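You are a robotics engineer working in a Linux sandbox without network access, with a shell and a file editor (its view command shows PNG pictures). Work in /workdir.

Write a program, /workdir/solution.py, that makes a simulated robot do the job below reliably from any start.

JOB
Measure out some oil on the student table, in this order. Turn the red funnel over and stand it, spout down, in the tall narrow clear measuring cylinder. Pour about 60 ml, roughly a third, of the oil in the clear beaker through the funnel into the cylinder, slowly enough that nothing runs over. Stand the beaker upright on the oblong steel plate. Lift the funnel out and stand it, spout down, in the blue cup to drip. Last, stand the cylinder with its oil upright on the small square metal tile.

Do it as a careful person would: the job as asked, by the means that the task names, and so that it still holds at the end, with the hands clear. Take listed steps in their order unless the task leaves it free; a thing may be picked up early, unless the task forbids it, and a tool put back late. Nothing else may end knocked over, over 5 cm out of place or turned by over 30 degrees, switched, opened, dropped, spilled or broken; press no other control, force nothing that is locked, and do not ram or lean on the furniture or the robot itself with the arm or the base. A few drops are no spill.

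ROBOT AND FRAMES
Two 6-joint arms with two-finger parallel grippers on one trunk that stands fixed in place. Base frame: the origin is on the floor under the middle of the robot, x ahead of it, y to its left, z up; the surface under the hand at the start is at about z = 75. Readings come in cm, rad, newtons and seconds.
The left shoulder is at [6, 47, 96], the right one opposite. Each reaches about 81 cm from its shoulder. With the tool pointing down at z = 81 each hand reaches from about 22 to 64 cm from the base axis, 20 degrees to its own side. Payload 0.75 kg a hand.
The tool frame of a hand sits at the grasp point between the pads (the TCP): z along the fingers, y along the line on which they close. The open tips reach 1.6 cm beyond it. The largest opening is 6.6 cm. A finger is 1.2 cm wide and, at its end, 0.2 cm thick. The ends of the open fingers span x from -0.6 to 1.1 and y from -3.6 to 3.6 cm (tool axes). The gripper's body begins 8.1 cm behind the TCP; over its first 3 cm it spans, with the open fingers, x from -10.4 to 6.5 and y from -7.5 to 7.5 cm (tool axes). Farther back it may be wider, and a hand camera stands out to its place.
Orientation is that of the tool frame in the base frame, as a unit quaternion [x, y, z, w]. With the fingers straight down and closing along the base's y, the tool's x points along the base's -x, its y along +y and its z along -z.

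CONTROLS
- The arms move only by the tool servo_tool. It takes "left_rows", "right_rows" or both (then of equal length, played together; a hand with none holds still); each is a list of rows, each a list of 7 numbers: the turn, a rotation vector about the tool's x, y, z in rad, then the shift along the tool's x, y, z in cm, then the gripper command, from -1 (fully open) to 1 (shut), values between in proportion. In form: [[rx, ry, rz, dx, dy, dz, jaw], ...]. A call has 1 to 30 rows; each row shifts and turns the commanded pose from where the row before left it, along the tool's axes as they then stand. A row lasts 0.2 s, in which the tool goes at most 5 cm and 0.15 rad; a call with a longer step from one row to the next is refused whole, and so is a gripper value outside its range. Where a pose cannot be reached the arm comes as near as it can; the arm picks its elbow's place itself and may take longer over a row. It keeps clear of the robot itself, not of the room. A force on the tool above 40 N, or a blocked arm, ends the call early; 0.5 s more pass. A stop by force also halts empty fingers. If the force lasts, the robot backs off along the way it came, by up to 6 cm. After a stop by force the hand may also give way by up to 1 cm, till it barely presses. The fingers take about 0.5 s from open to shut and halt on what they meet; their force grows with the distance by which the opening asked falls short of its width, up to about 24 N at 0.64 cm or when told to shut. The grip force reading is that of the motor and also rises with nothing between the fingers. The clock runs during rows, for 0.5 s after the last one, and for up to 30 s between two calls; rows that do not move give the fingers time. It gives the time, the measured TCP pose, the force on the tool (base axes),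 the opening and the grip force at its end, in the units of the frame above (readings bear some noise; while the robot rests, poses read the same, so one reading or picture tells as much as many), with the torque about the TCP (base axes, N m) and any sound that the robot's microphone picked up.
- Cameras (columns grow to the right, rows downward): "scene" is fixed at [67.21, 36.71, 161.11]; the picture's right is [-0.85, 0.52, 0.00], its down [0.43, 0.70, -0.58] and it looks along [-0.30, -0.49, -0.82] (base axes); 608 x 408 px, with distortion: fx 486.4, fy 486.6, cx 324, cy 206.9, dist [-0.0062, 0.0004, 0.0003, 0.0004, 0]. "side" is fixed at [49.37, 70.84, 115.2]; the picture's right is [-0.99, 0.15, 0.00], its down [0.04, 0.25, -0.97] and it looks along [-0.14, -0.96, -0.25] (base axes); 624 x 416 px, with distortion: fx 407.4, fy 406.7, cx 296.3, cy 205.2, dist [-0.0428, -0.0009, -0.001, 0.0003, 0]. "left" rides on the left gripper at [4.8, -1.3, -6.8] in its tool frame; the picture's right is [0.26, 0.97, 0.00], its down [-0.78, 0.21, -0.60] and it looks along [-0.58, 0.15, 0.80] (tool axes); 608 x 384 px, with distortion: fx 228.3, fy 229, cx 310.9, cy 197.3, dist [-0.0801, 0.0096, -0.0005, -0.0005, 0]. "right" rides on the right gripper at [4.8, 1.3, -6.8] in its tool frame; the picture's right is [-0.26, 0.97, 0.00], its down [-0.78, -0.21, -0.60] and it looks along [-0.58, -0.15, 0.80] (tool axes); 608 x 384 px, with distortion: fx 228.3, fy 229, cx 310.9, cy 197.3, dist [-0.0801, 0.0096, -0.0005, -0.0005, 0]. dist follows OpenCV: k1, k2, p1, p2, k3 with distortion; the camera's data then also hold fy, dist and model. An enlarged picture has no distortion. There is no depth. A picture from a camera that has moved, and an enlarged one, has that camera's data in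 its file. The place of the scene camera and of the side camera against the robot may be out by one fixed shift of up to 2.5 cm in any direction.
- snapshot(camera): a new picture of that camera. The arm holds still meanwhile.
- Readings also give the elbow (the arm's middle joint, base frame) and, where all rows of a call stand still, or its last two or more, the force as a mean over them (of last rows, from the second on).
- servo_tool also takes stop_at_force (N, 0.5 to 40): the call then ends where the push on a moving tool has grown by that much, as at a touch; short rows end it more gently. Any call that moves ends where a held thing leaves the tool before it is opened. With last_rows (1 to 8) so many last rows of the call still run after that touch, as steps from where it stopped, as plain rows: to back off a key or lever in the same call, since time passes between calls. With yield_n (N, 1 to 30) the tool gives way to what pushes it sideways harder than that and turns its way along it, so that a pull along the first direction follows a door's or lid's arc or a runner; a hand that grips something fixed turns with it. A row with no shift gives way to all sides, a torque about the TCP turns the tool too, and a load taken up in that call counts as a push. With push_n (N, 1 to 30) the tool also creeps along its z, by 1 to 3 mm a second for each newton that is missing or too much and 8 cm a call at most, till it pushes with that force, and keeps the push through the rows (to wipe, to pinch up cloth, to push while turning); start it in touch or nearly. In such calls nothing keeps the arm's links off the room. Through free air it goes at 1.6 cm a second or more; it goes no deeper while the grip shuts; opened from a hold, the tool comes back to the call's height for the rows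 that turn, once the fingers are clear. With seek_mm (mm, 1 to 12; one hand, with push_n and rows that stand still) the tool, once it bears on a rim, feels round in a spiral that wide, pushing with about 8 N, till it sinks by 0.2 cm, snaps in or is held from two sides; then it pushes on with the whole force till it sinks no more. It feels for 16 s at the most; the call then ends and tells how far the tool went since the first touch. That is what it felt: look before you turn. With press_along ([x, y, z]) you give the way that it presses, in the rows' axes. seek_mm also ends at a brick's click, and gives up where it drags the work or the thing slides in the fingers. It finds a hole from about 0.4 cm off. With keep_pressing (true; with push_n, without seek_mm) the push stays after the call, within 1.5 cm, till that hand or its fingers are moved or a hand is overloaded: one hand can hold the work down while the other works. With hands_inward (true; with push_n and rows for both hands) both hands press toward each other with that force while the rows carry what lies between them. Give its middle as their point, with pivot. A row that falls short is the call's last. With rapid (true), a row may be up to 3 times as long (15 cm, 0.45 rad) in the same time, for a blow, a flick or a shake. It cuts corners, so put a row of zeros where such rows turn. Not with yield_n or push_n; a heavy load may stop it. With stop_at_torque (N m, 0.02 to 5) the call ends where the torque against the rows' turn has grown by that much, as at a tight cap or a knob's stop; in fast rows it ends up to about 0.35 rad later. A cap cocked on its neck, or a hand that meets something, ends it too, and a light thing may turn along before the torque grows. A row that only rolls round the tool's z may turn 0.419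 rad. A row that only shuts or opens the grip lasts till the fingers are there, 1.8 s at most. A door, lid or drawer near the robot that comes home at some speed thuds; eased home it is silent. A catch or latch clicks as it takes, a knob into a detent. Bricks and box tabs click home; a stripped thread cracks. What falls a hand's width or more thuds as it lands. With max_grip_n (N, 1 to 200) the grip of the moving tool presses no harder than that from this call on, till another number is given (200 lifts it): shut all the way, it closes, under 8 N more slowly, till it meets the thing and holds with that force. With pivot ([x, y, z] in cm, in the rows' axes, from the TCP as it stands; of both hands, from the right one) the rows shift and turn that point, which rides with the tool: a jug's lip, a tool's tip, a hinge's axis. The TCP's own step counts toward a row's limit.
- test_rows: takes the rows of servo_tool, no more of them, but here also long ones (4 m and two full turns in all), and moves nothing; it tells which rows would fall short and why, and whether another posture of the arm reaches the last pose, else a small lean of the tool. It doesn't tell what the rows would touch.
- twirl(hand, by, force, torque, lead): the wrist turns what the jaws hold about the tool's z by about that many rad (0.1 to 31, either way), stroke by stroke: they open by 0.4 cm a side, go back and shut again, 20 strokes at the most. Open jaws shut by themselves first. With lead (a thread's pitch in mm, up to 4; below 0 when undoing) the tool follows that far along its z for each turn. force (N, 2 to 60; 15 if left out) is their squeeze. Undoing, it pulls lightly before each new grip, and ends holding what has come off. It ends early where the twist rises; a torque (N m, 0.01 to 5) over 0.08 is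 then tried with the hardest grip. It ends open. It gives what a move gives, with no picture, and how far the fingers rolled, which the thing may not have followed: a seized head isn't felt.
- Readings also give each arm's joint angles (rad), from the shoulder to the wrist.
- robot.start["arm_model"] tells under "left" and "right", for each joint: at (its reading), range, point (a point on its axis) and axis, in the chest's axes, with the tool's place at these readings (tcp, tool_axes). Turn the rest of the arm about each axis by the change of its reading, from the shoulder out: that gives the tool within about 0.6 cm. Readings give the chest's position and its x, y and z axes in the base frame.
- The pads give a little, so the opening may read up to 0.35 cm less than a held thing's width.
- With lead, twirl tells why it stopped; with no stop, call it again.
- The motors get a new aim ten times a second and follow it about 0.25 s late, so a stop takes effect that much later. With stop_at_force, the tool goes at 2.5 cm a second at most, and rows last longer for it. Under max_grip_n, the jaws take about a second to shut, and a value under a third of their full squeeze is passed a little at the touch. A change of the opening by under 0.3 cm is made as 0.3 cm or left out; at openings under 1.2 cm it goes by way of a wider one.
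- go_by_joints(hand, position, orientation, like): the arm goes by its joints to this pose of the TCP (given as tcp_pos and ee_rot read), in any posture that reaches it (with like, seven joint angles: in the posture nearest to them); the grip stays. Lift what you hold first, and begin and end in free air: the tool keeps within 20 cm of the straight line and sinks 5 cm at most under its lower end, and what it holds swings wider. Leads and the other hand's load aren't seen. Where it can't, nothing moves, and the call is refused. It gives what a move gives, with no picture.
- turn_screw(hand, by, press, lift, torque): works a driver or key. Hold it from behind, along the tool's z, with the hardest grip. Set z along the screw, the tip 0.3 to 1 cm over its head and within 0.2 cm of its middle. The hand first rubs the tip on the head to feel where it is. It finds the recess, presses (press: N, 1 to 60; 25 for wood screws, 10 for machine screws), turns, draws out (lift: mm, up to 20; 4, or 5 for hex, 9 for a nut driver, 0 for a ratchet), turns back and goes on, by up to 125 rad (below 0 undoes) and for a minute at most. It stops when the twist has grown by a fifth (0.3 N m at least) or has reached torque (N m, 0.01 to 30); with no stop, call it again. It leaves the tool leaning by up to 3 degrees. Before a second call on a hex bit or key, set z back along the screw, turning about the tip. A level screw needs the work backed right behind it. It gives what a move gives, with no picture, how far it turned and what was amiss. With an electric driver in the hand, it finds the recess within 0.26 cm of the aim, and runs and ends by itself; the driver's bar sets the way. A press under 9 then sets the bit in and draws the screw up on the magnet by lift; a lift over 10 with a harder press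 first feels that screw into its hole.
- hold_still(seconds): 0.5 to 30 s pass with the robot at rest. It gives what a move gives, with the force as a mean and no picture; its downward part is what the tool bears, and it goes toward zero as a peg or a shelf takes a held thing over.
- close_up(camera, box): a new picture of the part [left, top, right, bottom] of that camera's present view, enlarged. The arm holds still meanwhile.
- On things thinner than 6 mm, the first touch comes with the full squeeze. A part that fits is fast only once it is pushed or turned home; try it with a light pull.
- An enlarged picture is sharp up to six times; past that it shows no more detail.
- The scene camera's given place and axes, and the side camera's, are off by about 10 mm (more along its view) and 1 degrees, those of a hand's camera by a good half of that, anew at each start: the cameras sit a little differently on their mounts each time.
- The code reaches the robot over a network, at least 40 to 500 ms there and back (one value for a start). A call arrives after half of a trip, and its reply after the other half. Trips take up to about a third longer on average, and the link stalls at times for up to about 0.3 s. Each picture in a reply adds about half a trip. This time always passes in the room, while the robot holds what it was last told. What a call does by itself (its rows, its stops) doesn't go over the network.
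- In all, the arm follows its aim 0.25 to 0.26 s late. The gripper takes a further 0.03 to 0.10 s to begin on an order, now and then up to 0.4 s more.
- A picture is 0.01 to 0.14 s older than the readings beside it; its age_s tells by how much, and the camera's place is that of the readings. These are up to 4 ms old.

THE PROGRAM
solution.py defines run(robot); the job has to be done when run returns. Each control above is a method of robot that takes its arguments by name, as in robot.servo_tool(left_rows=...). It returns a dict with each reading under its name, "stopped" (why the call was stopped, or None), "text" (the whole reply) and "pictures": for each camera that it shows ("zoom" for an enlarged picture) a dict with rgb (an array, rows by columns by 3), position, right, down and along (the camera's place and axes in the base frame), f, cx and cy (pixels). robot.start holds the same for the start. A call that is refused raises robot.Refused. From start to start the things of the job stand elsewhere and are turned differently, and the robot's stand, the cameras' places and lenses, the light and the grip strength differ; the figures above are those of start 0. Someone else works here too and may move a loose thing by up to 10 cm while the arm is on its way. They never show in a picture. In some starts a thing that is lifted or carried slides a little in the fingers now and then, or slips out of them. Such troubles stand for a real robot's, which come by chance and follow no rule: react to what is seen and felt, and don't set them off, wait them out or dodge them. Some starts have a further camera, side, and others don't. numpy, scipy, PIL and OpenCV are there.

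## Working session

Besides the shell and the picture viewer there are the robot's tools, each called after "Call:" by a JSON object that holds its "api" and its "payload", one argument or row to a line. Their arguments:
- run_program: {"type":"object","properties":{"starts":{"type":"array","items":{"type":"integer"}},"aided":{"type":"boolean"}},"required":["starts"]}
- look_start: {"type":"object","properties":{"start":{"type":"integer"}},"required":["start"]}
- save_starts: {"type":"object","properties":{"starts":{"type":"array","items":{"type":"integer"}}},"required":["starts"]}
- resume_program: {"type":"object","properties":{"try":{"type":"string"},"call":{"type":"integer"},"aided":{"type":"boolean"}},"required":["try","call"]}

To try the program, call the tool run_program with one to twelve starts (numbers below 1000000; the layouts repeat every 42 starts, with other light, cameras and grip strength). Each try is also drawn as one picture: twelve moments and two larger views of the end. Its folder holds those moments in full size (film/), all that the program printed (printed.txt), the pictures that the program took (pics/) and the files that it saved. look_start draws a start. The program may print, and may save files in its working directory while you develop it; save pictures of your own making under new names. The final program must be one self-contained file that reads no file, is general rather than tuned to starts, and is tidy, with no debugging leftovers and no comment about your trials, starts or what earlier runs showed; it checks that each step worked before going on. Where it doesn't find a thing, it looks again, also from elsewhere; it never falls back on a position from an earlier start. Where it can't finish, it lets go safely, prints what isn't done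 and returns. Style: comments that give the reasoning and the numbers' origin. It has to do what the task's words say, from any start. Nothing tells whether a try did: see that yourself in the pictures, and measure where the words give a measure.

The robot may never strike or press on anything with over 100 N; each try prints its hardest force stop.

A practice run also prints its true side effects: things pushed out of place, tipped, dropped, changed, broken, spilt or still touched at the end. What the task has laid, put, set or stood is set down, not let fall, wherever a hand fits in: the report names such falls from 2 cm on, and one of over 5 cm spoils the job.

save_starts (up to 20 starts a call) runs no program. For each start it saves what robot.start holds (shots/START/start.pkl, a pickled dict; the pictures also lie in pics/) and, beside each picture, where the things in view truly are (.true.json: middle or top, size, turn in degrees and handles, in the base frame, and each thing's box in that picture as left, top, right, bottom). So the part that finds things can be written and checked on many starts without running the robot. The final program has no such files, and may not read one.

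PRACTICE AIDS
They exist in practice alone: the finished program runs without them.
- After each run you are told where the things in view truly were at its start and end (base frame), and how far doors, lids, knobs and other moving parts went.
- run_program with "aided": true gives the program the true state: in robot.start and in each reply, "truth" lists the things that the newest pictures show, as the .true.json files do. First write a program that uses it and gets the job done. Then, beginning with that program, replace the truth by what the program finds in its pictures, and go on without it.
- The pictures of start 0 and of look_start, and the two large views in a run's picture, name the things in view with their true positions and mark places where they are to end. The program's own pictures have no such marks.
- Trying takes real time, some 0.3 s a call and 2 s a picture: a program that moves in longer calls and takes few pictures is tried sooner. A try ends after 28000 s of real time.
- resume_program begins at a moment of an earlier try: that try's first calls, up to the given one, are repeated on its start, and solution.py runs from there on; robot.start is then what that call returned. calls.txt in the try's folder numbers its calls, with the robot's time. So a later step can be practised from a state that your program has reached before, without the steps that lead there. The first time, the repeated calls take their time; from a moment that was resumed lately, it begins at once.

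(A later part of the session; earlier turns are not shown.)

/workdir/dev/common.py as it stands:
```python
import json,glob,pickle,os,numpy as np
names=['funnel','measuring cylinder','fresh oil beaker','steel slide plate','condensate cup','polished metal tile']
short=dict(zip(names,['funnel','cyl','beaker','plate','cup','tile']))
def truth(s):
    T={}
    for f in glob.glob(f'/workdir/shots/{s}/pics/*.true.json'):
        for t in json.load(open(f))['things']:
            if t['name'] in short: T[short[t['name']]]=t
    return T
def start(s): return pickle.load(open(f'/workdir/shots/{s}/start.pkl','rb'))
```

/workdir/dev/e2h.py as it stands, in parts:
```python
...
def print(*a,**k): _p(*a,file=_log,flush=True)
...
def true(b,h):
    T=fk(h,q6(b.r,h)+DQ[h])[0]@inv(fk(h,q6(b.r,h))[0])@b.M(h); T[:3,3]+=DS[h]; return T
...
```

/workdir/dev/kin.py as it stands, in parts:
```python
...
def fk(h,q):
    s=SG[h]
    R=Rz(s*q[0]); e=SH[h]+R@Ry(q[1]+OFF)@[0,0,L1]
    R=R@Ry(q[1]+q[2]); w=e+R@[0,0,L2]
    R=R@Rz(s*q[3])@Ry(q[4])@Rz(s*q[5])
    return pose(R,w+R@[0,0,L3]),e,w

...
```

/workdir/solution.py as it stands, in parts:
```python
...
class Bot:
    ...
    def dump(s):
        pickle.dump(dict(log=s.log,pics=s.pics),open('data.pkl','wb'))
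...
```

View /workdir/start0/pics/000_scene.png

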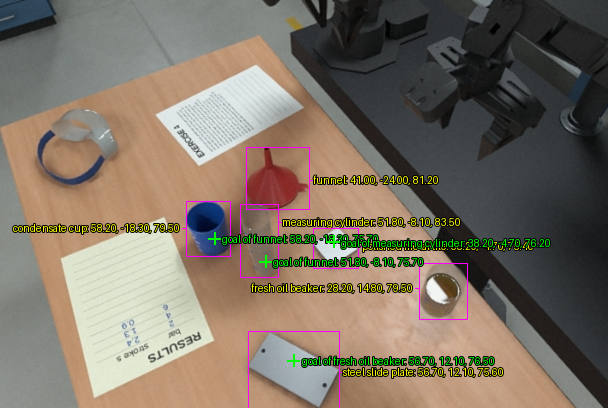

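View /workdir/start0/pics/000_left.png

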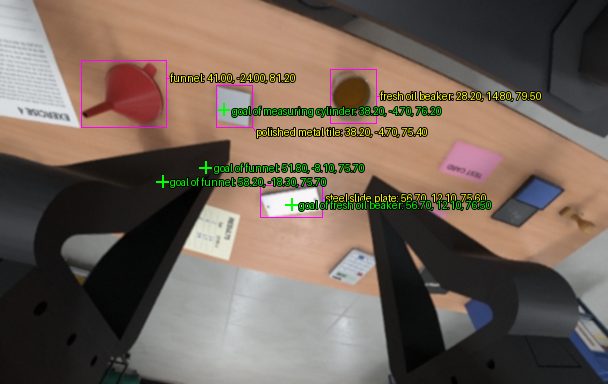

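```bash
cd /workdir/dev; cat > tab2.py <<'E'
from common import *
L=np.array([6,47]);R=np.array([6,-47])
for s in range(46):
    T=truth(s); o=''
    for n in ['funnel','cyl','beaker','plate','cup','tile']:
        if n not in T: o+=' %s --------------'%n[:3]; continue
        c=np.array(T[n]['centre'][:2]); o+=' %s %2.0f,%3.0f L%2.0f R%2.0f'%(n[:3],*c,np.hypot(*(c-L)),np.hypot(*(c-R)))
    print('%2d'%s,o,'tab%4.0f'%T['funnel']['yaw'], 'S' if 'side' in start(s)['pictures'] else '')
E
python3 tab2.py; python3 - <<'E'
import json
print(json.load(open('/workdir/shots/0/pics/000_scene.true.json')))
E
```

```text
 0  fun 41,-24 L79 R42 cyl 52, -8 L72 R60 bea 28, 15 L39 R66 pla 57, 12 L62 R78 cup 58,-18 L84 R60 til 38, -5 L61 R53 tab 149 S
 1  fun 34,-10 L64 R46 cyl 47,  2 L61 R64 bea 43, 14 L50 R71 pla 62, 24 L61 R90 cup 50,-11 L73 R57 til 31, 16 L40 R68 tab-106 S
 2  fun 30, -2 L54 R51 cyl 44, -6 L65 R56 bea 40, 27 L39 R81 pla 59, 29 L56 R92 cup 56,  8 L64 R74 til 29, 23 L33 R73 tab 128 S
 3  fun 32, -6 L59 R49 cyl 54, -6 L71 R64 bea 46, 24 L47 R82 pla 61, 14 L64 R82 cup 64, -4 L77 R72 til 35,  8 L49 R62 tab -85 S
 4  fun 42,-21 L77 R45 cyl 51, -1 L66 R65 bea 39, 10 L50 R65 pla 57, 16 L60 R80 cup 59,-19 L85 R60 til 31, -5 L58 R49 tab -33 S
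 5  fun 40,-18 L73 R44 cyl 37, -4 L60 R53 bea 32, 23 L35 R75 pla 47, 13 L53 R73 cup 55, -7 L72 R63 til 31, 14 L41 R66 tab   3 S
 6  fun 41, -7 L65 R53 cyl 29, -1 L53 R52 bea 41, 32 L38 R86 pla 59, 20 L60 R86 cup 57,  1 L69 R70 til 29, 16 L39 R67 tab-118 S
 7  fun 40, -8 L65 R51 cyl 51,  2 L64 R66 bea 49, 24 L49 R83 pla 64, 24 L62 R92 cup 57, -8 L75 R64 til 34, 14 L43 R67 tab -93 S
 8  fun 33, -8 L61 R48 cyl 47,  1 L62 R63 bea 49, 11 L56 R72 pla 52, 22 L52 R83 cup 60,  5 L69 R75 til 37,  8 L50 R63 tab  73 S
 9  fun 44,-12 L70 R52 cyl 56,-12 L77 R61 bea 52,  2 L65 R67 pla 54, 24 L53 R86 cup 56,-20 L84 R57 til 25,  4 L47 R55 tab 172 S
10  fun 38,-18 L72 R44 cyl 42,  4 L57 R62 bea 44, 16 L50 R73 pla 52, 27 L50 R87 cup 53,-13 L76 R58 til 26,  8 L44 R58 tab -97 S
11  fun 49,-16 L76 R53 cyl 36,-17 L71 R42 bea 46,  6 L57 R66 pla 58, 20 L59 R85 cup 63,-18 L86 R64 til 33, -8 L62 R47 tab  -2 S
12  fun 36,-13 L67 R45 cyl 55, 11 L61 R76 bea 47, 25 L47 R83 pla 67, 16 L68 R88 cup 64, -5 L78 R72 til 38,  8 L50 R64 tab-123 S
13  fun 43, -4 L63 R57 cyl 38, 11 L48 R66 bea 35, 28 L34 R81 pla 59, 20 L60 R86 cup 56,  2 L67 R70 til 25, 15 L37 R65 tab  92 S
14  fun 38,-10 L66 R49 cyl 60,  1 L71 R72 bea 56, 12 L61 R78 pla 60, 24 L59 R90 cup 65, -7 L80 R71 til 38,  3 L54 R59 tab -87 S
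15  fun 41,-21 L76 R44 cyl 46,  6 L57 R66 bea 37, 17 L43 R71 pla 58,  3 L68 R73 cup 65,-13 L84 R68 til 45, -5 L65 R58 tab-171 S
16  fun 43,-24 L80 R44 cyl 62, -8 L79 R68 bea 54,  9 L61 R73 pla 69, 18 L70 R90 cup 74,-18 L94 R73 til 42, -7 L65 R53 tab  14 S
17  fun 34, -7 L61 R49 cyl 43,  8 L54 R66 bea 48, 32 L45 R89 pla 66, 24 L64 R93 cup 50,-11 L72 R57 til 30, 16 L39 R68 tab  94 S
18  fun 36,-13 L67 R45 cyl 53, -0 L67 R66 bea 39, 12 L49 R68 pla 48, 26 L47 R84 cup 64,-13 L83 R68 til 30, 12 L42 R64 tab -64 S
19  fun 36,-14 L68 R45 cyl 46, -2 L63 R60 bea 30, 13 L41 R65 pla 53, 28 L50 R89 cup 54,-13 L76 R58 til 30,  4 L50 R56 tab 173 S
20  fun 36, -9 L63 R48 cyl 57,  7 L65 R74 bea 30, 23 L34 R74 pla 56, 30 L53 R92 cup 51,-10 L73 R58 til 42, 17 L47 R74 tab  25 S
21  fun 40,-19 L74 R44 cyl 39, 17 L45 R72 bea 28, 28 L29 R78 pla 62, 14 L65 R83 cup 54,  0 L67 R67 til 34,  1 L54 R56 tab 163 S
22  fun 34, -9 L63 R47 cyl 38, 11 L48 R67 bea 32, 25 L34 R77 pla 61, 29 L58 R94 cup 55,  6 L64 R72 til 29, 16 L39 R67 tab  96 S
23  fun 48,-25 L83 R47 cyl 57, 10 L63 R77 bea 45, 20 L48 R78 pla 67, 26 L64 R95 cup 70,-25 L96 R68 til 56,  0 L68 R69 tab-128 S
24  fun 37,-15 L69 R44 cyl 40,  1 L58 R59 bea 54, 16 L57 R79 pla 58, 31 L54 R93 cup 53, -6 L71 R62 til 26, 11 L41 R61 tab 170 S
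25  fun 38,-12 L67 R47 cyl 51,-10 L72 R58 bea 43, 24 L43 R80 pla 57, 19 L58 R83 cup 60,  2 L70 R73 til 33,  7 L48 R61 tab   1 S
26  fun 32, -6 L60 R48 cyl 47,  3 L60 R65 bea 50, 24 L50 R83 pla 62, 37 L57 R101 cup 60,  3 L70 R74 til 30,  9 L45 R61 tab 162 S
27  fun 35, -5 L60 R51 cyl 47, -0 L63 R62 bea 49, 13 L55 R74 pla 69, 30 L66 R100 cup 64,  2 L73 R77 til 31, 10 L45 R62 tab   7 S
28  fun 36,-14 L69 R44 cyl 52,  8 L60 R72 bea 36, 27 L36 R80 pla 60, 19 L61 R86 cup 54, -6 L71 R63 til 39, 12 L48 R68 tab -76 S
29  fun 35,-13 L67 R45 cyl 49, 24 L49 R83 bea 40, 29 L38 R83 pla 58, 22 L58 R86 cup 53, -5 L70 R63 til 39,  8 L51 R64 tab -64 S
30  fun 36,-15 L69 R44 cyl 44,  2 L59 R62 bea 31, 21 L36 R72 pla 58, 25 L56 R89 cup 60,  2 L71 R73 til 30,  3 L50 R55 tab-120 S
31  fun 38,-12 L67 R47 cyl 45,  6 L57 R66 bea 34, 18 L40 R71 pla 67, 16 L68 R88 cup 64,-18 L87 R65 til 33,  3 L51 R57 tab  48 S
32  fun 34,-11 L65 R46 cyl 51, -1 L66 R64 bea 34, 19 L40 R72 pla 58, 20 L59 R85 cup 59,-14 L81 R63 til 31,  8 L46 R61 tab 180 S
33  fun 50,-12 L74 R56 cyl 32,  7 L47 R60 bea 44, 29 L42 R85 pla 58, 16 L61 R82 cup 52,  5 L62 R70 til 40, 18 L45 R73 tab -55 S
34  fun 41,-21 L77 R43 cyl 43, -8 L67 R54 bea 34,  4 L51 R58 pla 54, 19 L55 R81 cup 62, -6 L77 R69 til 31, -7 L60 R47 tab-110 S
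35  fun 38,-18 L73 R43 cyl 44,  3 L58 R62 bea 28, 12 L41 R63 pla 52, 16 L56 R78 cup 62,  0 L73 R73 til 29, -1 L53 R51 tab 173 S
36  fun 41,-19 L74 R45 cyl 45, -6 L66 R57 bea 36, 18 L42 R71 pla 57, 12 L62 R78 cup 56, -9 L75 R63 til 30,  3 L50 R56 tab -96 S
37  fun 37,-10 L65 R48 cyl 45,  8 L55 R67 bea 46, 19 L49 R77 pla 58, 19 L59 R84 cup 53, -6 L71 R62 til 36,  4 L52 R60 tab 123 S
38  fun 30, -4 L56 R49 cyl 42,  3 L57 R61 bea 43, 28 L41 R84 pla 57, 30 L54 R93 cup 61, 12 L66 R80 til 43, 18 L47 R75 tab-115 S
39  fun 38,-16 L71 R44 cyl 52, 11 L59 R74 bea 36, 33 L33 R86 pla 58, 26 L56 R89 cup 56, -9 L75 R63 til 27, 10 L43 R60 tab-129 S
40  fun 36,-12 L66 R46 cyl 48,  9 L57 R70 bea 47, 18 L50 R77 pla 60, 20 L60 R86 cup 52,-12 L75 R58 til 32,  9 L46 R62 tab 134 S
41  fun 53,-20 L82 R54 cyl 42, -7 L65 R53 bea 40,  6 L54 R63 pla 56, 20 L57 R83 cup 55,  0 L68 R68 til 26,  4 L48 R55 tab  -8 S
42  fun 41,-24 L79 R42 cyl 52, -8 L72 R60 bea 28, 15 L39 R66 pla 57, 12 L62 R78 cup 58,-18 L84 R60 til 38, -5 L61 R53 tab 149 S
43  fun 34,-10 L64 R46 cyl 47,  2 L61 R64 bea 43, 14 L50 R71 pla 62, 24 L61 R90 cup 50,-11 L73 R57 til 31, 16 L40 R68 tab-106 S
44  fun 30, -2 L54 R51 cyl 44, -6 L65 R56 bea 40, 27 L39 R81 pla 59, 29 L56 R92 cup 56,  8 L64 R74 til 29, 23 L33 R73 tab 128 S
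45  fun 32, -6 L59 R49 cyl 54, -6 L71 R64 bea 46, 24 L47 R82 pla 61, 14 L64 R82 cup 64, -4 L77 R72 til 35,  8 L49 R62 tab -85 S
{'time_s': 0.0, 'things': [{'name': 'funnel', 'centre': [41.0, -24.0, 81.2], 'size': [13.5, 11.5, 12.5], 'yaw': 149.0, 'tilt': 0, 'foot_top_z': [75.0, 87.5], 'box': [246, 147, 309, 209]}, {'name': 'measuring cylinder', 'centre': [51.8, -8.1, 83.5], 'size': [5.2, 5.1, 17.0], 'yaw': 113.0, 'tilt': 0, 'foot_top_z': [75.0, 92.0], 'box': [240, 204, 278, 277]}, {'name': 'fresh oil beaker', 'centre': [28.2, 14.8, 79.5], 'size': [6.8, 6.6, 9.0], 'yaw': 88.0, 'tilt': 0, 'foot_top_z': [75.0, 84.0], 'box': [419, 263, 467, 319]}, {'name': 'steel slide plate', 'centre': [56.7, 12.1, 75.6], 'size': [14.0, 7.0, 1.2], 'yaw': 121.0, 'tilt': 0, 'foot_top_z': [75.0, 76.2], 'box': [248, 331, 339, 409]}, {'name': 'condensate cup', 'centre': [58.2, -18.3, 79.5], 'size': [7.2, 7.0, 9.0], 'yaw': 118.0, 'tilt': 0, 'foot_top_z': [75.0, 84.0], 'box': [186, 201, 230, 256]}, {'name': 'polished metal tile', 'centre': [38.2, -4.7, 75.4], 'size': [6.4, 6.4, 0.9], 'yaw': 96.0, 'tilt': 0, 'foot_top_z': [75.0, 75.9], 'box': [313, 228, 358, 268]}]}
```

```bash
cd /workdir/dev; cat > fr.py <<'E'
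from kin import *
import pickle,glob
np.set_printoptions(precision=4,suppress=True,linewidth=200)
import matplotlib
E
python3 fr.py; cat e2.py; ls /workdir/runs/*/data.pkl
```

```text
def run(robot):
    b=Bot(robot); h='right'
    try:
        b.joints('left',pose(tool(-0.6,1.2),[32,30,110]))
        f=axis_xy(b.truth['funnel']); c=axis_xy(b.truth['measuring cylinder'])
        G=pose(tool(azim(h,f)+0.15,0.1),[*f,83.4]); G[:3,3]-=G[:3,2]*0.5+G[:3,0]*0.1
        b.joints(h,toread(b,h,back(G,7,14)),np.array([0,0,1,0,-1,0])); b.grip(h,4)
        goto(b,h,back(G,7,0)); b.say(h,'pre'); b.snap(h)
        goto(b,h,G,v=1); b.say(h,'at','funnel'); b.snap(h); views(b,G[:3,3],12)
        b.grip(h,0); b.say(h,'shut','funnel')
        b.rel(h,[0,0,3],v=0.7); b.say(h,'lift','funnel'); b.snap(h)
        b.rel(h,[0,0,15]); b.say(h,'lift','funnel')
        T=b.C[h]; q=q6(b.r,h); sg=-1 if q[5]>0 else 1
        for i in range(2): b.line(h,b.C[h]@pose(Rz(sg*1.4),[0,0,0]),w=0.14)
        b.say(h,'rolled','funnel')
        D=pose(tool(azim(h,c)+0.15,-0.1,np.pi),[*c,93.2]); D[:3,3]-=D[:3,2]*0.5+D[:3,0]*0.1
        print(ik_all(h,D))
        goto(b,h,back(D,0,7)); b.say(h,'above','funnel'); b.snap(h); views(b,D[:3,3],14)
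        goto(b,h,D,v=0.7); b.say(h,'in','funnel'); print(b.truth['measuring cylinder']); views(b,D[:3,3],12)
        for w in [1.6,2.2,3,4,5,5.8,6.6]:
            b.rows(h,[b.C[h]]*3,jaw=np.linspace(b.jaw[h] if w>2 else 1-2*1.0/6.6,1-2*w/6.6,4)[1:]); b.say(h,'open%s'%w,'funnel')
            if w in (3,5,6.6): b.zoom('side',D[:3,3],12)
        b.rel(h,[0,0,-1.5],v=0.4); b.say(h,'down','funnel')
        b.line(h,back(b.C[h],8),v=1); b.say(h,'back','funnel'); print(b.truth['measuring cylinder']); views(b,D[:3,3],12)
        b.line(h,back(b.C[h],6,12))
        b.joints(h,pose(tool(0.9,1.0),[32,-22,100]),np.array([0,0,1,0,1,0]))
        h='left'; p=axis_xy(b.truth['fresh oil beaker'])
        G=pose(tool(-1.35,0.55),[*p,80.0]); G[:3,3]+=G[:3,2]*0.3
        b.joints(h,toread(b,h,back(G,8,10)),np.array([0,0,1,0,-1,0]))
        goto(b,h,back(G,6)); b.say(h,'pre','fresh oil beaker'); b.snap(h)
        goto(b,h,back(G,3.5),v=0.7); b.say(h,'pre','fresh oil beaker'); b.snap(h); views(b,G[:3,3],9)
        b.line(h,b.C[h]@pose(np.eye(3),[0,0,3.5]),v=0.5); b.say(h,'at','fresh oil beaker'); b.snap(h)
        b.grip(h,0); b.say(h,'shut','fresh oil beaker')
        b.rel(h,[0,0,3],v=0.7); b.say(h,'lift','fresh oil beaker'); views(b,G[:3,3],9)
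    finally: b.dump()
/workdir/runs/006_start1/data.pkl
/workdir/runs/006_start19/data.pkl
/workdir/runs/006_start4/data.pkl
/workdir/runs/007_start19/data.pkl
/workdir/runs/008_start19/data.pkl
/workdir/runs/009_start19/data.pkl
/workdir/runs/010_start19/data.pklTraceback (most recent call last):
  File "/workdir/dev/fr.py", line 4, in <module>
    import matplotlib
ModuleNotFoundError: No module named 'matplotlib'
```

```bash
cd /workdir/dev; cat > fr.py <<'E'
from kin import *
import pickle,glob
np.set_printoptions(precision=3,suppress=True,linewidth=200)
for f in ['007_start19','010_start19']:
    D=pickle.load(open(f'/workdir/runs/{f}/data.pkl','rb'))['log']; print(f,len(D)); last={}
    for h,c,m,F in D[:60]:
        if c is None: continue
        l=last.get(h,(c,m)); last[h]=(c,m)
        print(h[0],m.round(1),'dc',(1000*(c-l[0])).round().astype(int),'dm',(1000*(m-l[1])).round().astype(int),'e',(1000*(c-m)).round().astype(int))
    break
E
python3 fr.py | sed 's/  */ /g'
```

```text
007_start19 39
l [ 0.6 -0.4 1.9 0. 1.3 -0. ] dc [0 0 0 0 0 0] dm [0 0 0 0 0 0] e [ -1 -25 7 -4 -11 -2]
r [ 0.6 -0. 2.7 -0.5 -1. 0.3] dc [0 0 0 0 0 0] dm [0 0 0 0 0 0] e [ -1 -23 7 6 -19 -6]
r [ 0.6 -0. 2.7 -0.5 -1. 0.3] dc [0 0 0 0 0 0] dm [ 0 -2 2 2 -8 -7] e [ -1 -21 5 4 -11 1]
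r [ 0.6 0.6 2.6 -0.4 -1.6 0. ] dc [ 0 696 -61 74 -586 -261] dm [ -4 676 -49 75 -585 -259] e [ 3 0 -7 3 -11 -1]
r [ 0.6 0.7 2.6 -0.4 -1.6 0. ] dc [ 0 30 -19 0 -29 -8] dm [ 0 33 -18 0 -31 -5] e [ 4 -3 -8 3 -9 -4]
r [ 0.7 0.7 2.4 -0.3 -1.4 0.1] dc [ 100 -7 -210 95 221 77] dm [ 102 0 -207 98 214 68] e [ 2 -10 -10 1 -2 4]
r [ 0.7 0.7 2.4 -0.3 -1.4 0.1] dc [ 2 16 -19 2 -16 0] dm [ 1 7 -19 1 -7 0] e [ 2 -1 -11 1 -11 4]
r [ 0.7 0.7 2.4 -0.3 -1.4 0.1] dc [ -1 10 -1 -2 -12 -1] dm [ 0 10 -2 0 -10 0] e [ 1 -1 -10 0 -12 3]
r [ 0.7 0.7 2.4 -0.3 -1.4 0.1] dc [0 0 0 0 0 0] dm [ 0 2 -4 0 -2 0] e [ 1 -3 -6 0 -10 3]
r [ 0.7 0.6 2.4 -0.3 -1.4 0.1] dc [ 0 -121 37 -4 81 25] dm [ 0 -85 25 -1 72 25] e [ 1 -39 6 -3 -2 3]
r [ 0.7 0. 2.4 -0.4 -0.8 0.3] dc [ 0 -567 1 -103 534 214] dm [ 4 -575 17 -100 537 211] e [ -3 -30 -10 -7 -5 5]
r [ 0.7 0. 2.4 -0.4 -0.8 -1.1] dc [ 0 0 0 0 0 -1400] dm [ -4 -1 -3 -7 -2 -1396] e [ 1 -29 -7 0 -3 1]
r [ 0.7 0. 2.4 -0.4 -0.8 -2.5] dc [ 0 0 0 0 0 -1400] dm [ 0 -2 -2 2 2 -1400] e [ 1 -27 -5 -2 -5 1]
r [ 0.8 0.5 1.9 -0.3 -0.9 -2.9] dc [ 75 469 -520 97 -112 -398] dm [ 77 448 -513 101 -108 -398] e [ -1 -7 -12 -6 -9 2]
r [ 0.8 0.5 1.9 -0.3 -0.9 -2.9] dc [ -2 10 -13 -1 -25 -6] dm [ -2 13 -16 -9 -24 0] e [ -1 -10 -8 2 -10 -4]
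r [ 0.8 0.6 1.9 -0.3 -1.1 -2.9] dc [ 2 169 5 31 -139 -49] dm [ 0 153 -2 30 -147 -51] e [ 1 6 -1 3 -2 -2]
r [ 0.8 0.7 1.9 -0.3 -1.1 -2.9] dc [ 1 23 -7 6 -15 -7] dm [ 0 11 -8 2 -19 0] e [ 2 18 -1 6 2 -10]
r [ 0.8 0.7 1.9 -0.3 -1.1 -2.9] dc [ 1 13 1 5 3 -9] dm [ 4 5 -2 12 -9 -3] e [ -1 26 3 0 14 -16]
r [ 0.8 0.7 1.9 -0.3 -1.1 -2.9] dc [-2 9 3 -7 12 -5] dm [ 0 2 -2 -2 2 0] e [ -3 34 7 -5 24 -21]
r [ 0.8 0.7 1.9 -0.3 -1.1 -2.9] dc [-2 7 5 -7 13 -4] dm [ 0 0 -2 -2 1 0] e [ -5 40 15 -10 35 -25]
r [ 0.8 0.7 1.9 -0.3 -1.1 -2.9] dc [0 0 0 0 0 0] dm [-2 0 0 0 4 -2] e [ -3 40 15 -10 31 -23]
r [ 0.8 0.7 1.9 -0.3 -1.1 -2.9] dc [0 0 0 0 0 0] dm [-3 0 -1 0 0 -2] e [ 0 40 16 -10 31 -21]
r [ 0.8 0.7 1.9 -0.3 -1.1 -2.9] dc [0 0 0 0 0 0] dm [-4 0 0 0 2 2] e [ 4 40 16 -10 29 -23]
r [ 0.8 0.7 1.9 -0.3 -1.1 -2.9] dc [0 0 0 0 0 0] dm [0 0 0 0 1 9] e [ 4 40 16 -10 28 -32]
r [ 0.8 0.7 1.9 -0.3 -1.1 -2.9] dc [0 0 0 0 0 0] dm [ 0 0 0 -1 2 9] e [ 4 40 16 -9 26 -41]
r [ 0.8 0.7 1.9 -0.3 -1.1 -2.9] dc [0 0 0 0 0 0] dm [7 0 0 5 2 0] e [ -3 40 16 -14 24 -41]
r [ 0.8 0.7 1.9 -0.3 -1.1 -2.9] dc [0 0 0 0 0 0] dm [0 0 0 0 2 1] e [ -3 40 16 -14 22 -42]
r [ 0.8 0.7 1.9 -0.3 -1.1 -2.9] dc [ 0 43 -12 4 -29 -9] dm [ 4 14 -9 2 -26 2] e [ -7 69 13 -12 19 -53]
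r [ 0.7 0.7 2.2 -0.3 -1.3 -3. ] dc [ -60 -93 308 -42 -213 -41] dm [ -61 3 312 -47 -184 -91] e [ -6 -27 9 -7 -10 -3]
r [ 0.6 0.2 2.4 -0.4 -1.1 -2.9] dc [ -68 -504 248 -107 229 126] dm [ -70 -495 252 -109 218 119] e [ -5 -36 5 -5 1 3]
r [ 0.7 -0.3 2.2 0.2 0.7 -0.3] dc [ 68 -441 -247 581 1787 2601] dm [ 63 -451 -229 573 1782 2599] e [ 0 -26 -13 3 6 6]
l [ 0.5 -0.2 2.5 -1.5 -0.7 1. ] dc [ -44 245 666 -1483 -1961 990] dm [ -43 222 670 -1480 -1966 981] e [-2 -2 3 -7 -7 6]
l [ 0.6 0.3 2.6 -0.9 -0.8 0.3] dc [ 54 449 15 534 -150 -652] dm [ 48 447 26 517 -148 -639] e [ 4 -1 -8 10 -8 -7]
l [ 0.6 0.3 2.6 -0.9 -0.8 0.3] dc [ 2 29 -13 27 -25 -33] dm [ 0 29 -12 20 -25 -26] e [ 6 -1 -9 17 -8 -14]
l [ 0.6 0.4 2.5 -0.9 -0.8 0.3] dc [ 58 48 -49 52 28 2] dm [ 63 54 -47 72 16 -14] e [ 1 -7 -11 -4 4 2]
l [ 0.6 0.4 2.5 -0.8 -0.8 0.3] dc [ 1 19 -14 12 -9 -20] dm [ 4 16 -12 14 0 -18] e [ -2 -4 -13 -6 -5 0]
l [ 0.7 0.5 2.4 -0.8 -0.8 0.2] dc [ 71 99 -96 83 11 -21] dm [ 66 96 -98 73 7 -21] e [ 3 -1 -11 4 -1 0]
l [ 0.7 0.5 2.4 -0.8 -0.8 0.2] dc [0 0 0 0 0 0] dm [ 0 2 -4 -5 0 2] e [ 3 -3 -7 9 -1 -2]
l [ 0.7 0.4 2.4 -0.8 -0.7 0.3] dc [ 0 -116 16 -72 70 102] dm [ 0 -82 6 -75 72 105] e [ 3 -36 3 12 -3 -5]
```

```bash
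cd /workdir/dev; cat > fr.py <<'E'
from kin import *
import pickle,glob
from scipy.optimize import least_squares
np.set_printoptions(precision=4,suppress=True,linewidth=200)
def torque(h,q):
    def pe(q):
        T,e,w=fk(h,q); return np.array([e[2],w[2],T[2,2]*20,T[2,0]*20])
    return np.array([(pe(q+1e-4*np.eye(6)[i])-pe(q))/1e-4 for i in range(6)])/30
for hh in ['left','right']:
  for fs in [['006_start1'],['006_start4'],['006_start19'],['007_start19','008_start19','009_start19']]:
    R=[]
    for f in fs:
        D=pickle.load(open(f'/workdir/runs/{f}/data.pkl','rb'))['log']; last={}
        for h,c,m,F in D:
            if c is None or h!=hh: continue
            l=last.get(h,(c,m)); last[h]=(c,m); R.append((m,m-l[1],c-m,torque(h,m)))
    o=f'{hh[0]} {fs[0]:12s}'
    for i in range(6):
        S=[r for r in R if abs(r[1][i])>0.012 and abs(r[2]).max()<0.07]
        t=np.array([r[3][i]@[0.6,1,0.6,-0.05] for r in S]); s=np.array([np.sign(r[1][i]) for r in S]); e=np.array([r[2][i] for r in S])*1000
        A=np.stack([t*0+1,t,s,s*abs(t)],1); r=least_squares(lambda x:np.r_[A@x-e,x*[.2,.1,.01,.1]]/2,np.zeros(4),loss='soft_l1')
        o+=f' |{i} n{len(S)} '+' '.join('%.0f'%v for v in r.x)+' r%.1f'%(np.median(abs(A@r.x-e))*1.48)
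    print(o)
print(torque('left',np.array([0,0.6,2,0,-1,0]))@[0.6,1,0.6,-0.05])
E
python3 fr.py
```

```text
l 006_start1   |0 n15 0 0 4 0 r1.7 |1 n11 -5 9 10 4 r1.1 |2 n17 -2 3 9 -0 r1.8 |3 n15 -1 22 3 3 r1.6 |4 n15 -1 6 6 -2 r1.5 |5 n15 1 3 5 -1 r4.3
l 006_start4   |0 n16 1 0 4 0 r1.6 |1 n15 -2 13 6 8 r1.9 |2 n16 -0 4 8 1 r3.4 |3 n14 -2 22 4 2 r1.1 |4 n16 -1 13 6 -17 r3.4 |5 n16 2 5 4 -3 r2.6
l 006_start19  |0 n15 -0 0 4 0 r2.0 |1 n16 -4 10 6 7 r1.6 |2 n16 -2 3 8 2 r2.1 |3 n14 1 14 5 -4 r1.3 |4 n14 -0 6 4 13 r1.4 |5 n16 1 -2 5 -1 r3.3
l 007_start19  |0 n4 0 -0 3 0 r1.1 |1 n7 -3 10 2 10 r2.0 |2 n5 -9 0 -12 25 r0.8 |3 n7 8 -15 -9 111 r6.5 |4 n5 -2 5 3 5 r0.4 |5 n7 -0 0 1 -0 r8.3
r 006_start1   |0 n14 -1 0 4 0 r1.4 |1 n17 -2 11 7 8 r1.2 |2 n17 7 10 7 3 r2.6 |3 n14 1 13 4 7 r2.7 |4 n14 -2 8 2 19 r2.4 |5 n15 -0 1 5 -2 r1.9
r 006_start4   |0 n16 -1 0 3 0 r2.6 |1 n15 1 16 9 5 r2.2 |2 n16 9 11 12 -3 r2.1 |3 n14 1 16 4 -7 r2.2 |4 n15 -2 12 2 19 r2.2 |5 n15 -0 -2 5 -1 r3.2
r 006_start19  |0 n15 0 0 4 0 r1.2 |1 n16 -4 10 7 6 r1.4 |2 n17 6 9 2 6 r1.8 |3 n15 1 17 4 4 r3.2 |4 n15 -1 12 6 -2 r1.8 |5 n16 2 1 3 -4 r2.6
r 007_start19  |0 n8 -3 0 3 0 r1.4 |1 n22 -1 12 5 8 r1.3 |2 n20 2 6 11 -4 r1.9 |3 n21 2 -9 -2 -7 r8.5 |4 n23 1 16 -3 16 r1.9 |5 n23 1 -1 0 0 r5.6
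[ 0.     -2.0839 -0.9163 -0.     -0.4008 -0.    ]
```

```bash
mkdir -p /workdir/src; cd /workdir/src; cat > p1_geometry.py <<'E'
import itertools

import cv2
import numpy as np
from scipy.ndimage import gaussian_filter1d
from scipy.spatial.transform import Rotation


class Trouble(Exception):
    """A step cannot be done as things stand."""


# ---------------------------------------------------------------------------
# Poses and arm kinematics.  Lengths are in cm, angles in rad.  A pose is a
# 4 x 4 matrix, and all helpers also take stacks of them.
# ---------------------------------------------------------------------------

X, Y, Z = 0, 1, 2
UP = np.array([0.0, 0.0, 1.0])


def shift(x=0.0, y=0.0, z=0.0):
    x, y, z = np.broadcast_arrays(x, y, z)
    T = np.tile(np.eye(4), x.shape + (1, 1))
    T[..., 0, 3], T[..., 1, 3], T[..., 2, 3] = x, y, z
    return T


def at(point):
    return shift(*np.moveaxis(np.asarray(point, float), -1, 0))


def turn(axis, angle):
    T = np.tile(np.eye(4), np.shape(angle) + (1, 1))
    i, j = (axis + 1) % 3, (axis + 2) % 3
    T[..., i, i] = T[..., j, j] = np.cos(angle)
    T[..., j, i] = np.sin(angle)
    T[..., i, j] = -np.sin(angle)
    return T


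def invert(T):
    out = np.zeros_like(T)
    out[..., :3, :3] = np.swapaxes(T[..., :3, :3], -1, -2)
    out[..., :3, 3] = -(out[..., :3, :3] @ T[..., :3, 3:])[..., 0]
    out[..., 3, 3] = 1
    return out


def apply(T, points):
    return points @ np.swapaxes(T[..., :3, :3], -1, -2) + T[..., None, :3, 3]


def to_pose(v):
    """Pose from six numbers: a shift and a rotation vector."""
    v = np.asarray(v, float)
    T = at(v[..., :3])
    T[..., :3, :3] = Rotation.from_rotvec(v[..., 3:].reshape(-1, 3)).as_matrix().reshape(v.shape[:-1] + (3, 3))
    return T


def to_six(T):
    spin = Rotation.from_matrix(T[..., :3, :3].reshape(-1, 3, 3)).as_rotvec()
    return np.concatenate([T[..., :3, 3], spin.reshape(T.shape[:-2] + (3,))], -1)


def length(v):
    return np.sqrt(np.sum(np.square(v), -1))


def unit(v):
    return v / np.maximum(length(v), 1e-9)[..., None]


def wrap(angle):
    return (angle + np.pi) % (2 * np.pi) - np.pi


def bearing(v):
    return np.arctan2(v[..., 1], v[..., 0])


def aim(heading, dip):
    """Tool axes with the fingers along that heading, dipping that much, closing level, camera below."""
    return turn(Z, heading) @ turn(Y, np.pi / 2 + np.asarray(dip))


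# Link lengths and joint ranges as in robot.start["arm_model"]; the upper arm has a 6 cm crank.
HANDS = ("left", "right")
OTHER = {"left": "right", "right": "left"}
SIDE = {"left": 1, "right": -1}
SHOULDER = {hand: np.array([6.0, 47.0 * SIDE[hand], 96.0]) for hand in HANDS}
UPPER_ARM, FOREARM, HAND_LENGTH, CRANK = 30.594, 30.0, 19.97, np.arctan2(6, 30)
# The ranges less about 0.13, the room that calibration and sag need.  The wrist bend stops at
# 1.85, since near its upper end the hand meets the forearm.
JOINT_LOW = np.array([-2.9, -1.6, 0.22, -2.92, -1.70, -2.92])
JOINT_HIGH = np.array([2.9, 1.16, 2.95, 2.92, 1.85, 2.92])


def links(hand, q):
    """Poses of the elbow, the wrist and the tool for the six joint angles q."""
    q = np.moveaxis(np.asarray(q, float), -1, 0)
    sign = -SIDE[hand]
    elbow = at(SHOULDER[hand]) @ turn(Z, sign * q[0]) @ turn(Y, q[1] + CRANK) @ shift(z=UPPER_ARM)
    wrist = elbow @ turn(Y, q[2] - CRANK) @ shift(z=FOREARM) @ turn(Z, sign * q[3])
    return elbow, wrist, wrist @ turn(Y, q[4]) @ turn(Z, sign * q[5]) @ shift(z=HAND_LENGTH)


def forward(hand, q):
    return links(hand, q)[2]


def inverse(hand, T, bend):
    """Elbow-up joint angles for the tool pose T with the wrist bent to the side bend (+1 or -1); NaN if too far."""
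    sign = -SIDE[hand]
    wrist = T[..., :3, 3] - HAND_LENGTH * T[..., :3, 2] - SHOULDER[hand]
    cos = (length(wrist) ** 2 - UPPER_ARM ** 2 - FOREARM ** 2) / (2 * UPPER_ARM * FOREARM)
    elbow = np.arccos(np.clip(cos, -1, 1))
    lean = (np.arctan2(length(wrist[..., :2]), wrist[..., 2])
            - np.arctan2(FOREARM * np.sin(elbow), UPPER_ARM + FOREARM * np.cos(elbow)))
    W = invert(turn(Z, bearing(wrist)) @ turn(Y, lean + elbow)) @ T
    q = np.stack([sign * bearing(wrist), lean - CRANK, elbow + CRANK,
                  sign * np.arctan2(bend * W[..., 1, 2], bend * W[..., 0, 2]),
                  bend * np.arccos(np.clip(W[..., 2, 2], -1, 1)),
                  sign * np.arctan2(bend * W[..., 2, 1], -bend * W[..., 2, 0])], -1)
    return np.where((np.abs(cos) < 1)[..., None], q, np.nan)


def joint_room(q):
    """How far the worst joint is from the end of its range; negative outside it or out of reach."""
    return np.nan_to_num(np.minimum(q - JOINT_LOW, JOINT_HIGH - q).min(-1), nan=-1.0)
E
cat > p2_arm.py <<'E'


# ---------------------------------------------------------------------------
# Driving an arm
# ---------------------------------------------------------------------------

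FULL_OPENING = 6.6
# The soft joints stay behind their command by a part that grows with the weight they bear and by
# a part from friction, against the way they last moved.  Both were fitted to commanded less
# measured angles (rad; the load is in units of 30 cm of lever on the forearm's weight).
SAG = np.array([0.0, 0.011, 0.007, 0.017, 0.010, 0.0])
FRICTION = np.array([0.0035, 0.007, 0.008, 0.004, 0.0045, 0.004])
FRICTION_PER_LOAD = np.array([0.0, 0.0065, 0.001, 0.0, 0.0, 0.0])
# Joint travel in one 0.2 s row at full pace; with it the tool stays under 5 cm and 0.15 rad a row.
ROW_TRAVEL = np.array([0.06, 0.06, 0.07, 0.12, 0.12, 0.14])


def weight_load(hand, q):
    """The slope of the arm's potential energy along each joint."""
    def energy(q):
        elbow, wrist, tool = links(hand, q)
        return (0.6 * elbow[..., 2, 3] + wrist[..., 2, 3] + 12 * tool[..., 2, 2] - tool[..., 2, 0]) / 30
    return (energy(q[..., None, :] + 1e-4 * np.eye(6)) - energy(q)[..., None]) / 1e-4


class Arm:
    """Makes one arm follow paths given in joint readings."""

    def __init__(self, robot, hand):
        self.robot, self.hand = robot, hand
        self.read(robot.start)
        self.goal = self.q.copy()       # where the readings should be
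        self.command = self.q.copy()    # what the motors are told for that
        self.play = np.zeros(6)         # the side of its friction band each joint is on, -1 to 1
        self.trim = np.zeros(6)         # what the lag model misses at present, as with a load
        self.jaw = -1.0

    def read(self, reply):
        self.q = np.delete(np.array(reply[self.hand + "_joint angles"], float), 2)  # the third is a dummy
        self.opening = reply[self.hand + "_gripper_width"]

    def jump(self, q):
        """Goes to q by the robot's own joint move, which also makes the commanded pose known."""
        T = forward(self.hand, q)
        self.read(self.robot.go_by_joints(
            hand=self.hand, position=T[:3, 3].tolist(), like=np.insert(q, 2, 0.0).tolist(),
            orientation=Rotation.from_matrix(T[:3, :3]).as_quat().tolist()))
        self.command, self.goal = np.array(q, float), self.q.copy()
        self.play, self.trim = np.zeros(6), np.zeros(6)

    def send(self, commands, jaws, **options):
        poses = forward(self.hand, np.vstack([self.command, commands]))
        steps = to_six(invert(poses[:-1]) @ poses[1:])
        rows = np.column_stack([steps[:, 3:], steps[:, :3], np.broadcast_to(jaws, len(steps))])
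        reply = self.robot.servo_tool(**{self.hand + "_rows": rows.tolist()}, **options)
        self.read(reply)
        self.command, self.jaw = commands[-1], rows[-1, 6]
        if reply["stopped"] or np.abs(self.q - self.command).max() > 0.2:
            self.jump(self.q)
            raise Trouble(f"the {self.hand} arm was held up ({reply['stopped']})")

    def follow(self, path, pace=1.0):
        """Moves through the joint angles in path, from rest to rest; pace 1 is about 20 cm/s at the most."""
        path = np.vstack([self.goal, path])
        moves = to_six(invert(forward(self.hand, path[:-1])) @ forward(self.hand, path[1:]))
        rows = np.max([np.abs(np.diff(path, axis=0) / ROW_TRAVEL).max(1),
                       length(moves[:, :3]) / 4.0, length(moves[:, 3:]) / 0.12], axis=0)
        clock = np.concatenate([[0], np.cumsum(rows + 1e-9)]) / pace
        # The robot rests between calls, so each call eases in and out, which takes 1.5 times the rows.
        calls = int(np.ceil(clock[-1] / 19))
        count = int(np.ceil(1.5 * clock[-1] / calls)) + 1
        ease = np.arange(1, count + 1) / count
        ease = ease ** 2 * (3 - 2 * ease)
        for call in range(calls):
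            times = (call + ease) * clock[-1] / calls
            goals = np.column_stack([np.interp(times, clock, joint) for joint in path.T])
            commands = []
            for goal, load in zip(goals, weight_load(self.hand, goals)):
                # A joint that turns back has crossed its band after 0.004 rad; one that stands keeps its side.
                self.play = np.clip(self.play + (goal - self.goal) / 0.002, -1, 1)
                self.goal = goal
                friction = FRICTION + FRICTION_PER_LOAD * np.abs(load)
                commands.append(goal + SAG * load + friction * self.play + self.trim)
            self.send(np.array(commands), self.jaw)

    def miss(self):
        """How far the tool rests from its goal, in cm; 0.1 rad counts as 1 cm."""
        error = to_six(invert(forward(self.hand, self.q)) @ forward(self.hand, self.goal))
        return length(error[:3]) + 10 * length(error[3:])

    def settle(self, within=0.2):
        """Trims away what is left of the lag.  Only for free air: against a contact it would press."""
        for _ in range(3):
            if self.miss() < within:
                return
            goal, error = self.goal, self.goal - self.q
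            # Joints that fell short need more trim; those that overshot also cross their band.
            self.trim = np.clip(self.trim + 0.8 * error, -0.04, 0.04)
            self.goal = goal - np.where(np.abs(error) > 0.002, error, 0)
            self.follow(goal[None], 0.3)

    def grip(self, opening, rows=4, **options):
        """Brings the fingers to that opening over so many rows; 0 shuts them on what they meet."""
        jaws = np.linspace(self.jaw, 1 - 2 * opening / FULL_OPENING, rows + 1)[1:]
        jaws = np.concatenate([jaws, jaws[-1:], jaws[-1:]])
        self.send(np.tile(self.command, (len(jaws), 1)), jaws, **options)
E
cat > ../dev/survey0.py <<'E'

import pickle
def run(robot):
    arms={h:Arm(robot,h) for h in HANDS}; out=[]; log=open('log.txt','w')
    tr={t['name']:t for t in robot.start.get('truth',[])}
    for h in HANDS: out.append((h,arms[h].q.copy(),6.6,robot.start['pictures'][h]))
    for h in HANDS:
        a=arms[h]; s=SIDE[h]
        for k,(p,az,dip) in enumerate([((28,22,108),-0.5,1.4),((30,26,108),-0.65,0.9)]):
            q=inverse(h,shift(p[0],s*p[1],p[2])@aim(s*az,dip),1)
            if k==0: a.jump(q)
            else: a.follow(q[None])
            print(h,q.round(3),a.miss(),((a.q-a.goal)*1000).round(),file=log)
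            r=robot.snapshot(camera=h); a.read(r); out.append((h,a.q.copy(),a.opening,r['pictures'][h]))
            for t in r.get('truth',[]): tr[t['name']]=t
    print(list(r),file=log); print({k:v for k,v in r['pictures'][h].items() if k!='rgb'},file=log)
    pickle.dump((out,tr,{k:v for k,v in robot.start.items() if k not in('pictures',)}),open('data.pkl','wb'))
E
cat p1_geometry.py p2_arm.py ../dev/survey0.py > ../solution.py
```

```text
(no output)
```

Call:
{"api": "run_program", "payload": {
  "starts": [16,21,23],
  "aided": true
}}

```text
start 16: the program crashed; ended at 2 s after 2 calls; force stops 0; side effects: none; picture: runs/011_start16/film.png
truly, at the start (base frame, cm): funnel middle [42.9, -23.9, 81.2], turned 14.0 degrees; measuring cylinder middle [62.3, -8.4, 83.5], turned -167.0 degrees; fresh oil beaker middle [53.5, 9.0, 79.5], turned -92.0 degrees; steel slide plate middle [69.2, 17.7, 75.6], turned 114.0 degrees; condensate cup middle [73.7, -18.5, 79.5], turned 61.0 degrees; polished metal tile middle [41.9, -7.4, 75.4], turned 56.0 degrees
truly, at the end (base frame, cm): funnel middle [42.9, -23.9, 81.2], turned 14.0 degrees; measuring cylinder middle [62.3, -8.4, 83.5], turned -167.0 degrees; valve stand middle [784.3, -223.5, 115.4], turned -90.0 degrees; fresh oil beaker middle [53.5, 9.0, 79.5], turned -92.0 degrees; steel slide plate middle [69.2, 17.7, 75.6], turned 114.0 degrees; condensate cup middle [73.7, -18.5, 79.5], turned 61.0 degrees; polished metal tile middle [41.9, -7.4, 75.4], turned 56.0 degrees; index card middle [48.0, 42.0, 75.1], turned -86.0 degrees
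Traceback (most recent call last):
  File "solution.py", line 251, in run
    r=robot.snapshot(camera=h); a.read(r); out.append((h,a.q.copy(),a.opening,r['pictures'][h]))
                                ~~~~~~^^^
  File "solution.py", line 170, in read
    self.q = np.delete(np.array(reply[self.hand + "_joint angles"], float), 2)  # the third is a dummy
                                ~~~~~^^^^^^^^^^^^^^^^^^^^^^^^^^^^^
KeyError: 'left_joint angles'

start 21: the program crashed; ended at 2 s after 2 calls; force stops 0; side effects: none; picture: runs/011_start21/film.png
truly, at the start (base frame, cm): funnel middle [40.5, -18.9, 81.2], turned 163.0 degrees; measuring cylinder middle [39.3, 17.4, 83.5], turned -150.0 degrees; fresh oil beaker middle [27.8, 27.9, 79.5], turned -119.0 degrees; steel slide plate middle [61.9, 14.5, 75.6], turned 73.0 degrees; condensate cup middle [53.7, 0.3, 79.5], turned -75.0 degrees; polished metal tile middle [34.2, 1.2, 75.4], turned -51.0 degrees
truly, at the end (base frame, cm): funnel middle [40.5, -18.9, 81.2], turned 163.0 degrees; measuring cylinder middle [39.3, 17.4, 83.5], turned -150.0 degrees; valve stand middle [769.3, -213.5, 115.4], turned -90.0 degrees; fresh oil beaker middle [27.8, 27.9, 79.5], turned -119.0 degrees; steel slide plate middle [61.9, 14.5, 75.6], turned 73.0 degrees; condensate cup middle [53.7, 0.3, 79.5], turned -75.0 degrees; polished metal tile middle [34.2, 1.2, 75.4], turned -51.0 degrees; index card middle [33.0, 52.0, 75.1], turned -86.0 degrees
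Traceback (most recent call last):
  File "solution.py", line 251, in run
    r=robot.snapshot(camera=h); a.read(r); out.append((h,a.q.copy(),a.opening,r['pictures'][h]))
                                ~~~~~~^^^
  File "solution.py", line 170, in read
    self.q = np.delete(np.array(reply[self.hand + "_joint angles"], float), 2)  # the third is a dummy
                                ~~~~~^^^^^^^^^^^^^^^^^^^^^^^^^^^^^
KeyError: 'left_joint angles'

start 23: the program crashed; ended at 3 s after 2 calls; force stops 0; side effects: none; picture: runs/011_start23/film.png
truly, at the start (base frame, cm): funnel middle [47.7, -24.9, 81.2], turned -128.0 degrees; measuring cylinder middle [57.2, 10.1, 83.5], turned -134.0 degrees; fresh oil beaker middle [45.4, 20.1, 79.5], turned -144.0 degrees; steel slide plate middle [66.7, 25.7, 75.6], turned 50.0 degrees; condensate cup middle [70.0, -25.2, 79.5], turned -147.0 degrees; polished metal tile middle [55.8, 0.1, 75.4], turned 179.0 degrees
truly, at the end (base frame, cm): funnel middle [47.7, -24.9, 81.2], turned -128.0 degrees; measuring cylinder middle [57.2, 10.1, 83.5], turned -134.0 degrees; valve stand middle [789.3, -218.5, 115.4], turned -90.0 degrees; fresh oil beaker middle [45.4, 20.1, 79.5], turned -144.0 degrees; steel slide plate middle [66.7, 25.7, 75.6], turned 50.0 degrees; condensate cup middle [70.0, -25.2, 79.5], turned -147.0 degrees; polished metal tile middle [55.8, 0.1, 75.4], turned 179.0 degrees
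Traceback (most recent call last):
  File "solution.py", line 251, in run
    r=robot.snapshot(camera=h); a.read(r); out.append((h,a.q.copy(),a.opening,r['pictures'][h]))
                                ~~~~~~^^^
  File "solution.py", line 170, in read
    self.q = np.delete(np.array(reply[self.hand + "_joint angles"], float), 2)  # the third is a dummy
                                ~~~~~^^^^^^^^^^^^^^^^^^^^^^^^^^^^^
KeyError: 'left_joint angles'
```

```bash
cd /workdir/src; sed -i 's/ a.read(r);//' ../dev/survey0.py; cat p1_geometry.py p2_arm.py ../dev/survey0.py > ../solution.py
```

```text
(no output)
```

Call:
{"api": "run_program", "payload": {
  "starts": [16,21,23],
  "aided": true
}}

```text
start 16: the program ran to its end; ended at 9 s after 8 calls; force stops 0; side effects: none; picture: runs/012_start16/film.png
truly, at the start (base frame, cm): funnel middle [42.9, -23.9, 81.2], turned 14.0 degrees; measuring cylinder middle [62.3, -8.4, 83.5], turned -167.0 degrees; fresh oil beaker middle [53.5, 9.0, 79.5], turned -92.0 degrees; steel slide plate middle [69.2, 17.7, 75.6], turned 114.0 degrees; condensate cup middle [73.7, -18.5, 79.5], turned 61.0 degrees; polished metal tile middle [41.9, -7.4, 75.4], turned 56.0 degrees
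truly, at the end (base frame, cm): funnel middle [42.9, -23.9, 81.2], turned 14.0 degrees; measuring cylinder middle [62.3, -8.4, 83.5], turned -167.0 degrees; valve stand middle [784.3, -223.5, 115.4], turned -90.0 degrees; fresh oil beaker middle [53.5, 9.0, 79.5], turned -92.0 degrees; steel slide plate middle [69.2, 17.7, 75.6], turned 114.0 degrees; condensate cup middle [73.7, -18.5, 79.5], turned 61.0 degrees; polished metal tile middle [41.9, -7.4, 75.4], turned 56.0 degrees; index card middle [48.0, 42.0, 75.1], turned -86.0 degrees

start 21: the program ran to its end; ended at 11 s after 8 calls; force stops 0; side effects: none; picture: runs/012_start21/film.png
truly, at the start (base frame, cm): funnel middle [40.5, -18.9, 81.2], turned 163.0 degrees; measuring cylinder middle [39.3, 17.4, 83.5], turned -150.0 degrees; fresh oil beaker middle [27.8, 27.9, 79.5], turned -119.0 degrees; steel slide plate middle [61.9, 14.5, 75.6], turned 73.0 degrees; condensate cup middle [53.7, 0.3, 79.5], turned -75.0 degrees; polished metal tile middle [34.2, 1.2, 75.4], turned -51.0 degrees
truly, at the end (base frame, cm): funnel middle [40.5, -18.9, 81.2], turned 163.0 degrees; measuring cylinder middle [39.3, 17.4, 83.5], turned -150.0 degrees; valve stand middle [769.3, -213.5, 115.4], turned -90.0 degrees; fresh oil beaker middle [27.8, 27.9, 79.5], turned -119.0 degrees; steel slide plate middle [61.9, 14.5, 75.6], turned 73.0 degrees; condensate cup middle [53.7, 0.3, 79.5], turned -75.0 degrees; polished metal tile middle [34.2, 1.2, 75.4], turned -51.0 degrees; exercise sheet middle [40.0, -46.0, 75.0], its own corners [[23.8, -37.7, 75.0], [26.8, -58.5, 75.0], [56.2, -54.3, 75.0], [53.2, -33.5, 75.0]], 100% lying open; index card middle [33.0, 52.0, 75.1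], turned -86.0 degrees

start 23: the program ran to its end; ended at 12 s after 8 calls; force stops 0; side effects: none; picture: runs/012_start23/film.png
truly, at the start (base frame, cm): funnel middle [47.7, -24.9, 81.2], turned -128.0 degrees; measuring cylinder middle [57.2, 10.1, 83.5], turned -134.0 degrees; fresh oil beaker middle [45.4, 20.1, 79.5], turned -144.0 degrees; steel slide plate middle [66.7, 25.7, 75.6], turned 50.0 degrees; condensate cup middle [70.0, -25.2, 79.5], turned -147.0 degrees; polished metal tile middle [55.8, 0.1, 75.4], turned 179.0 degrees
truly, at the end (base frame, cm): funnel middle [47.7, -24.9, 81.2], turned -128.0 degrees; measuring cylinder middle [57.2, 10.1, 83.5], turned -134.0 degrees; valve stand middle [789.3, -218.5, 115.4], turned -90.0 degrees; fresh oil beaker middle [45.4, 20.1, 79.5], turned -144.0 degrees; steel slide plate middle [66.7, 25.7, 75.6], turned 50.0 degrees; condensate cup middle [70.0, -25.2, 79.5], turned -147.0 degrees; polished metal tile middle [55.8, 0.1, 75.4], turned 179.0 degrees
```

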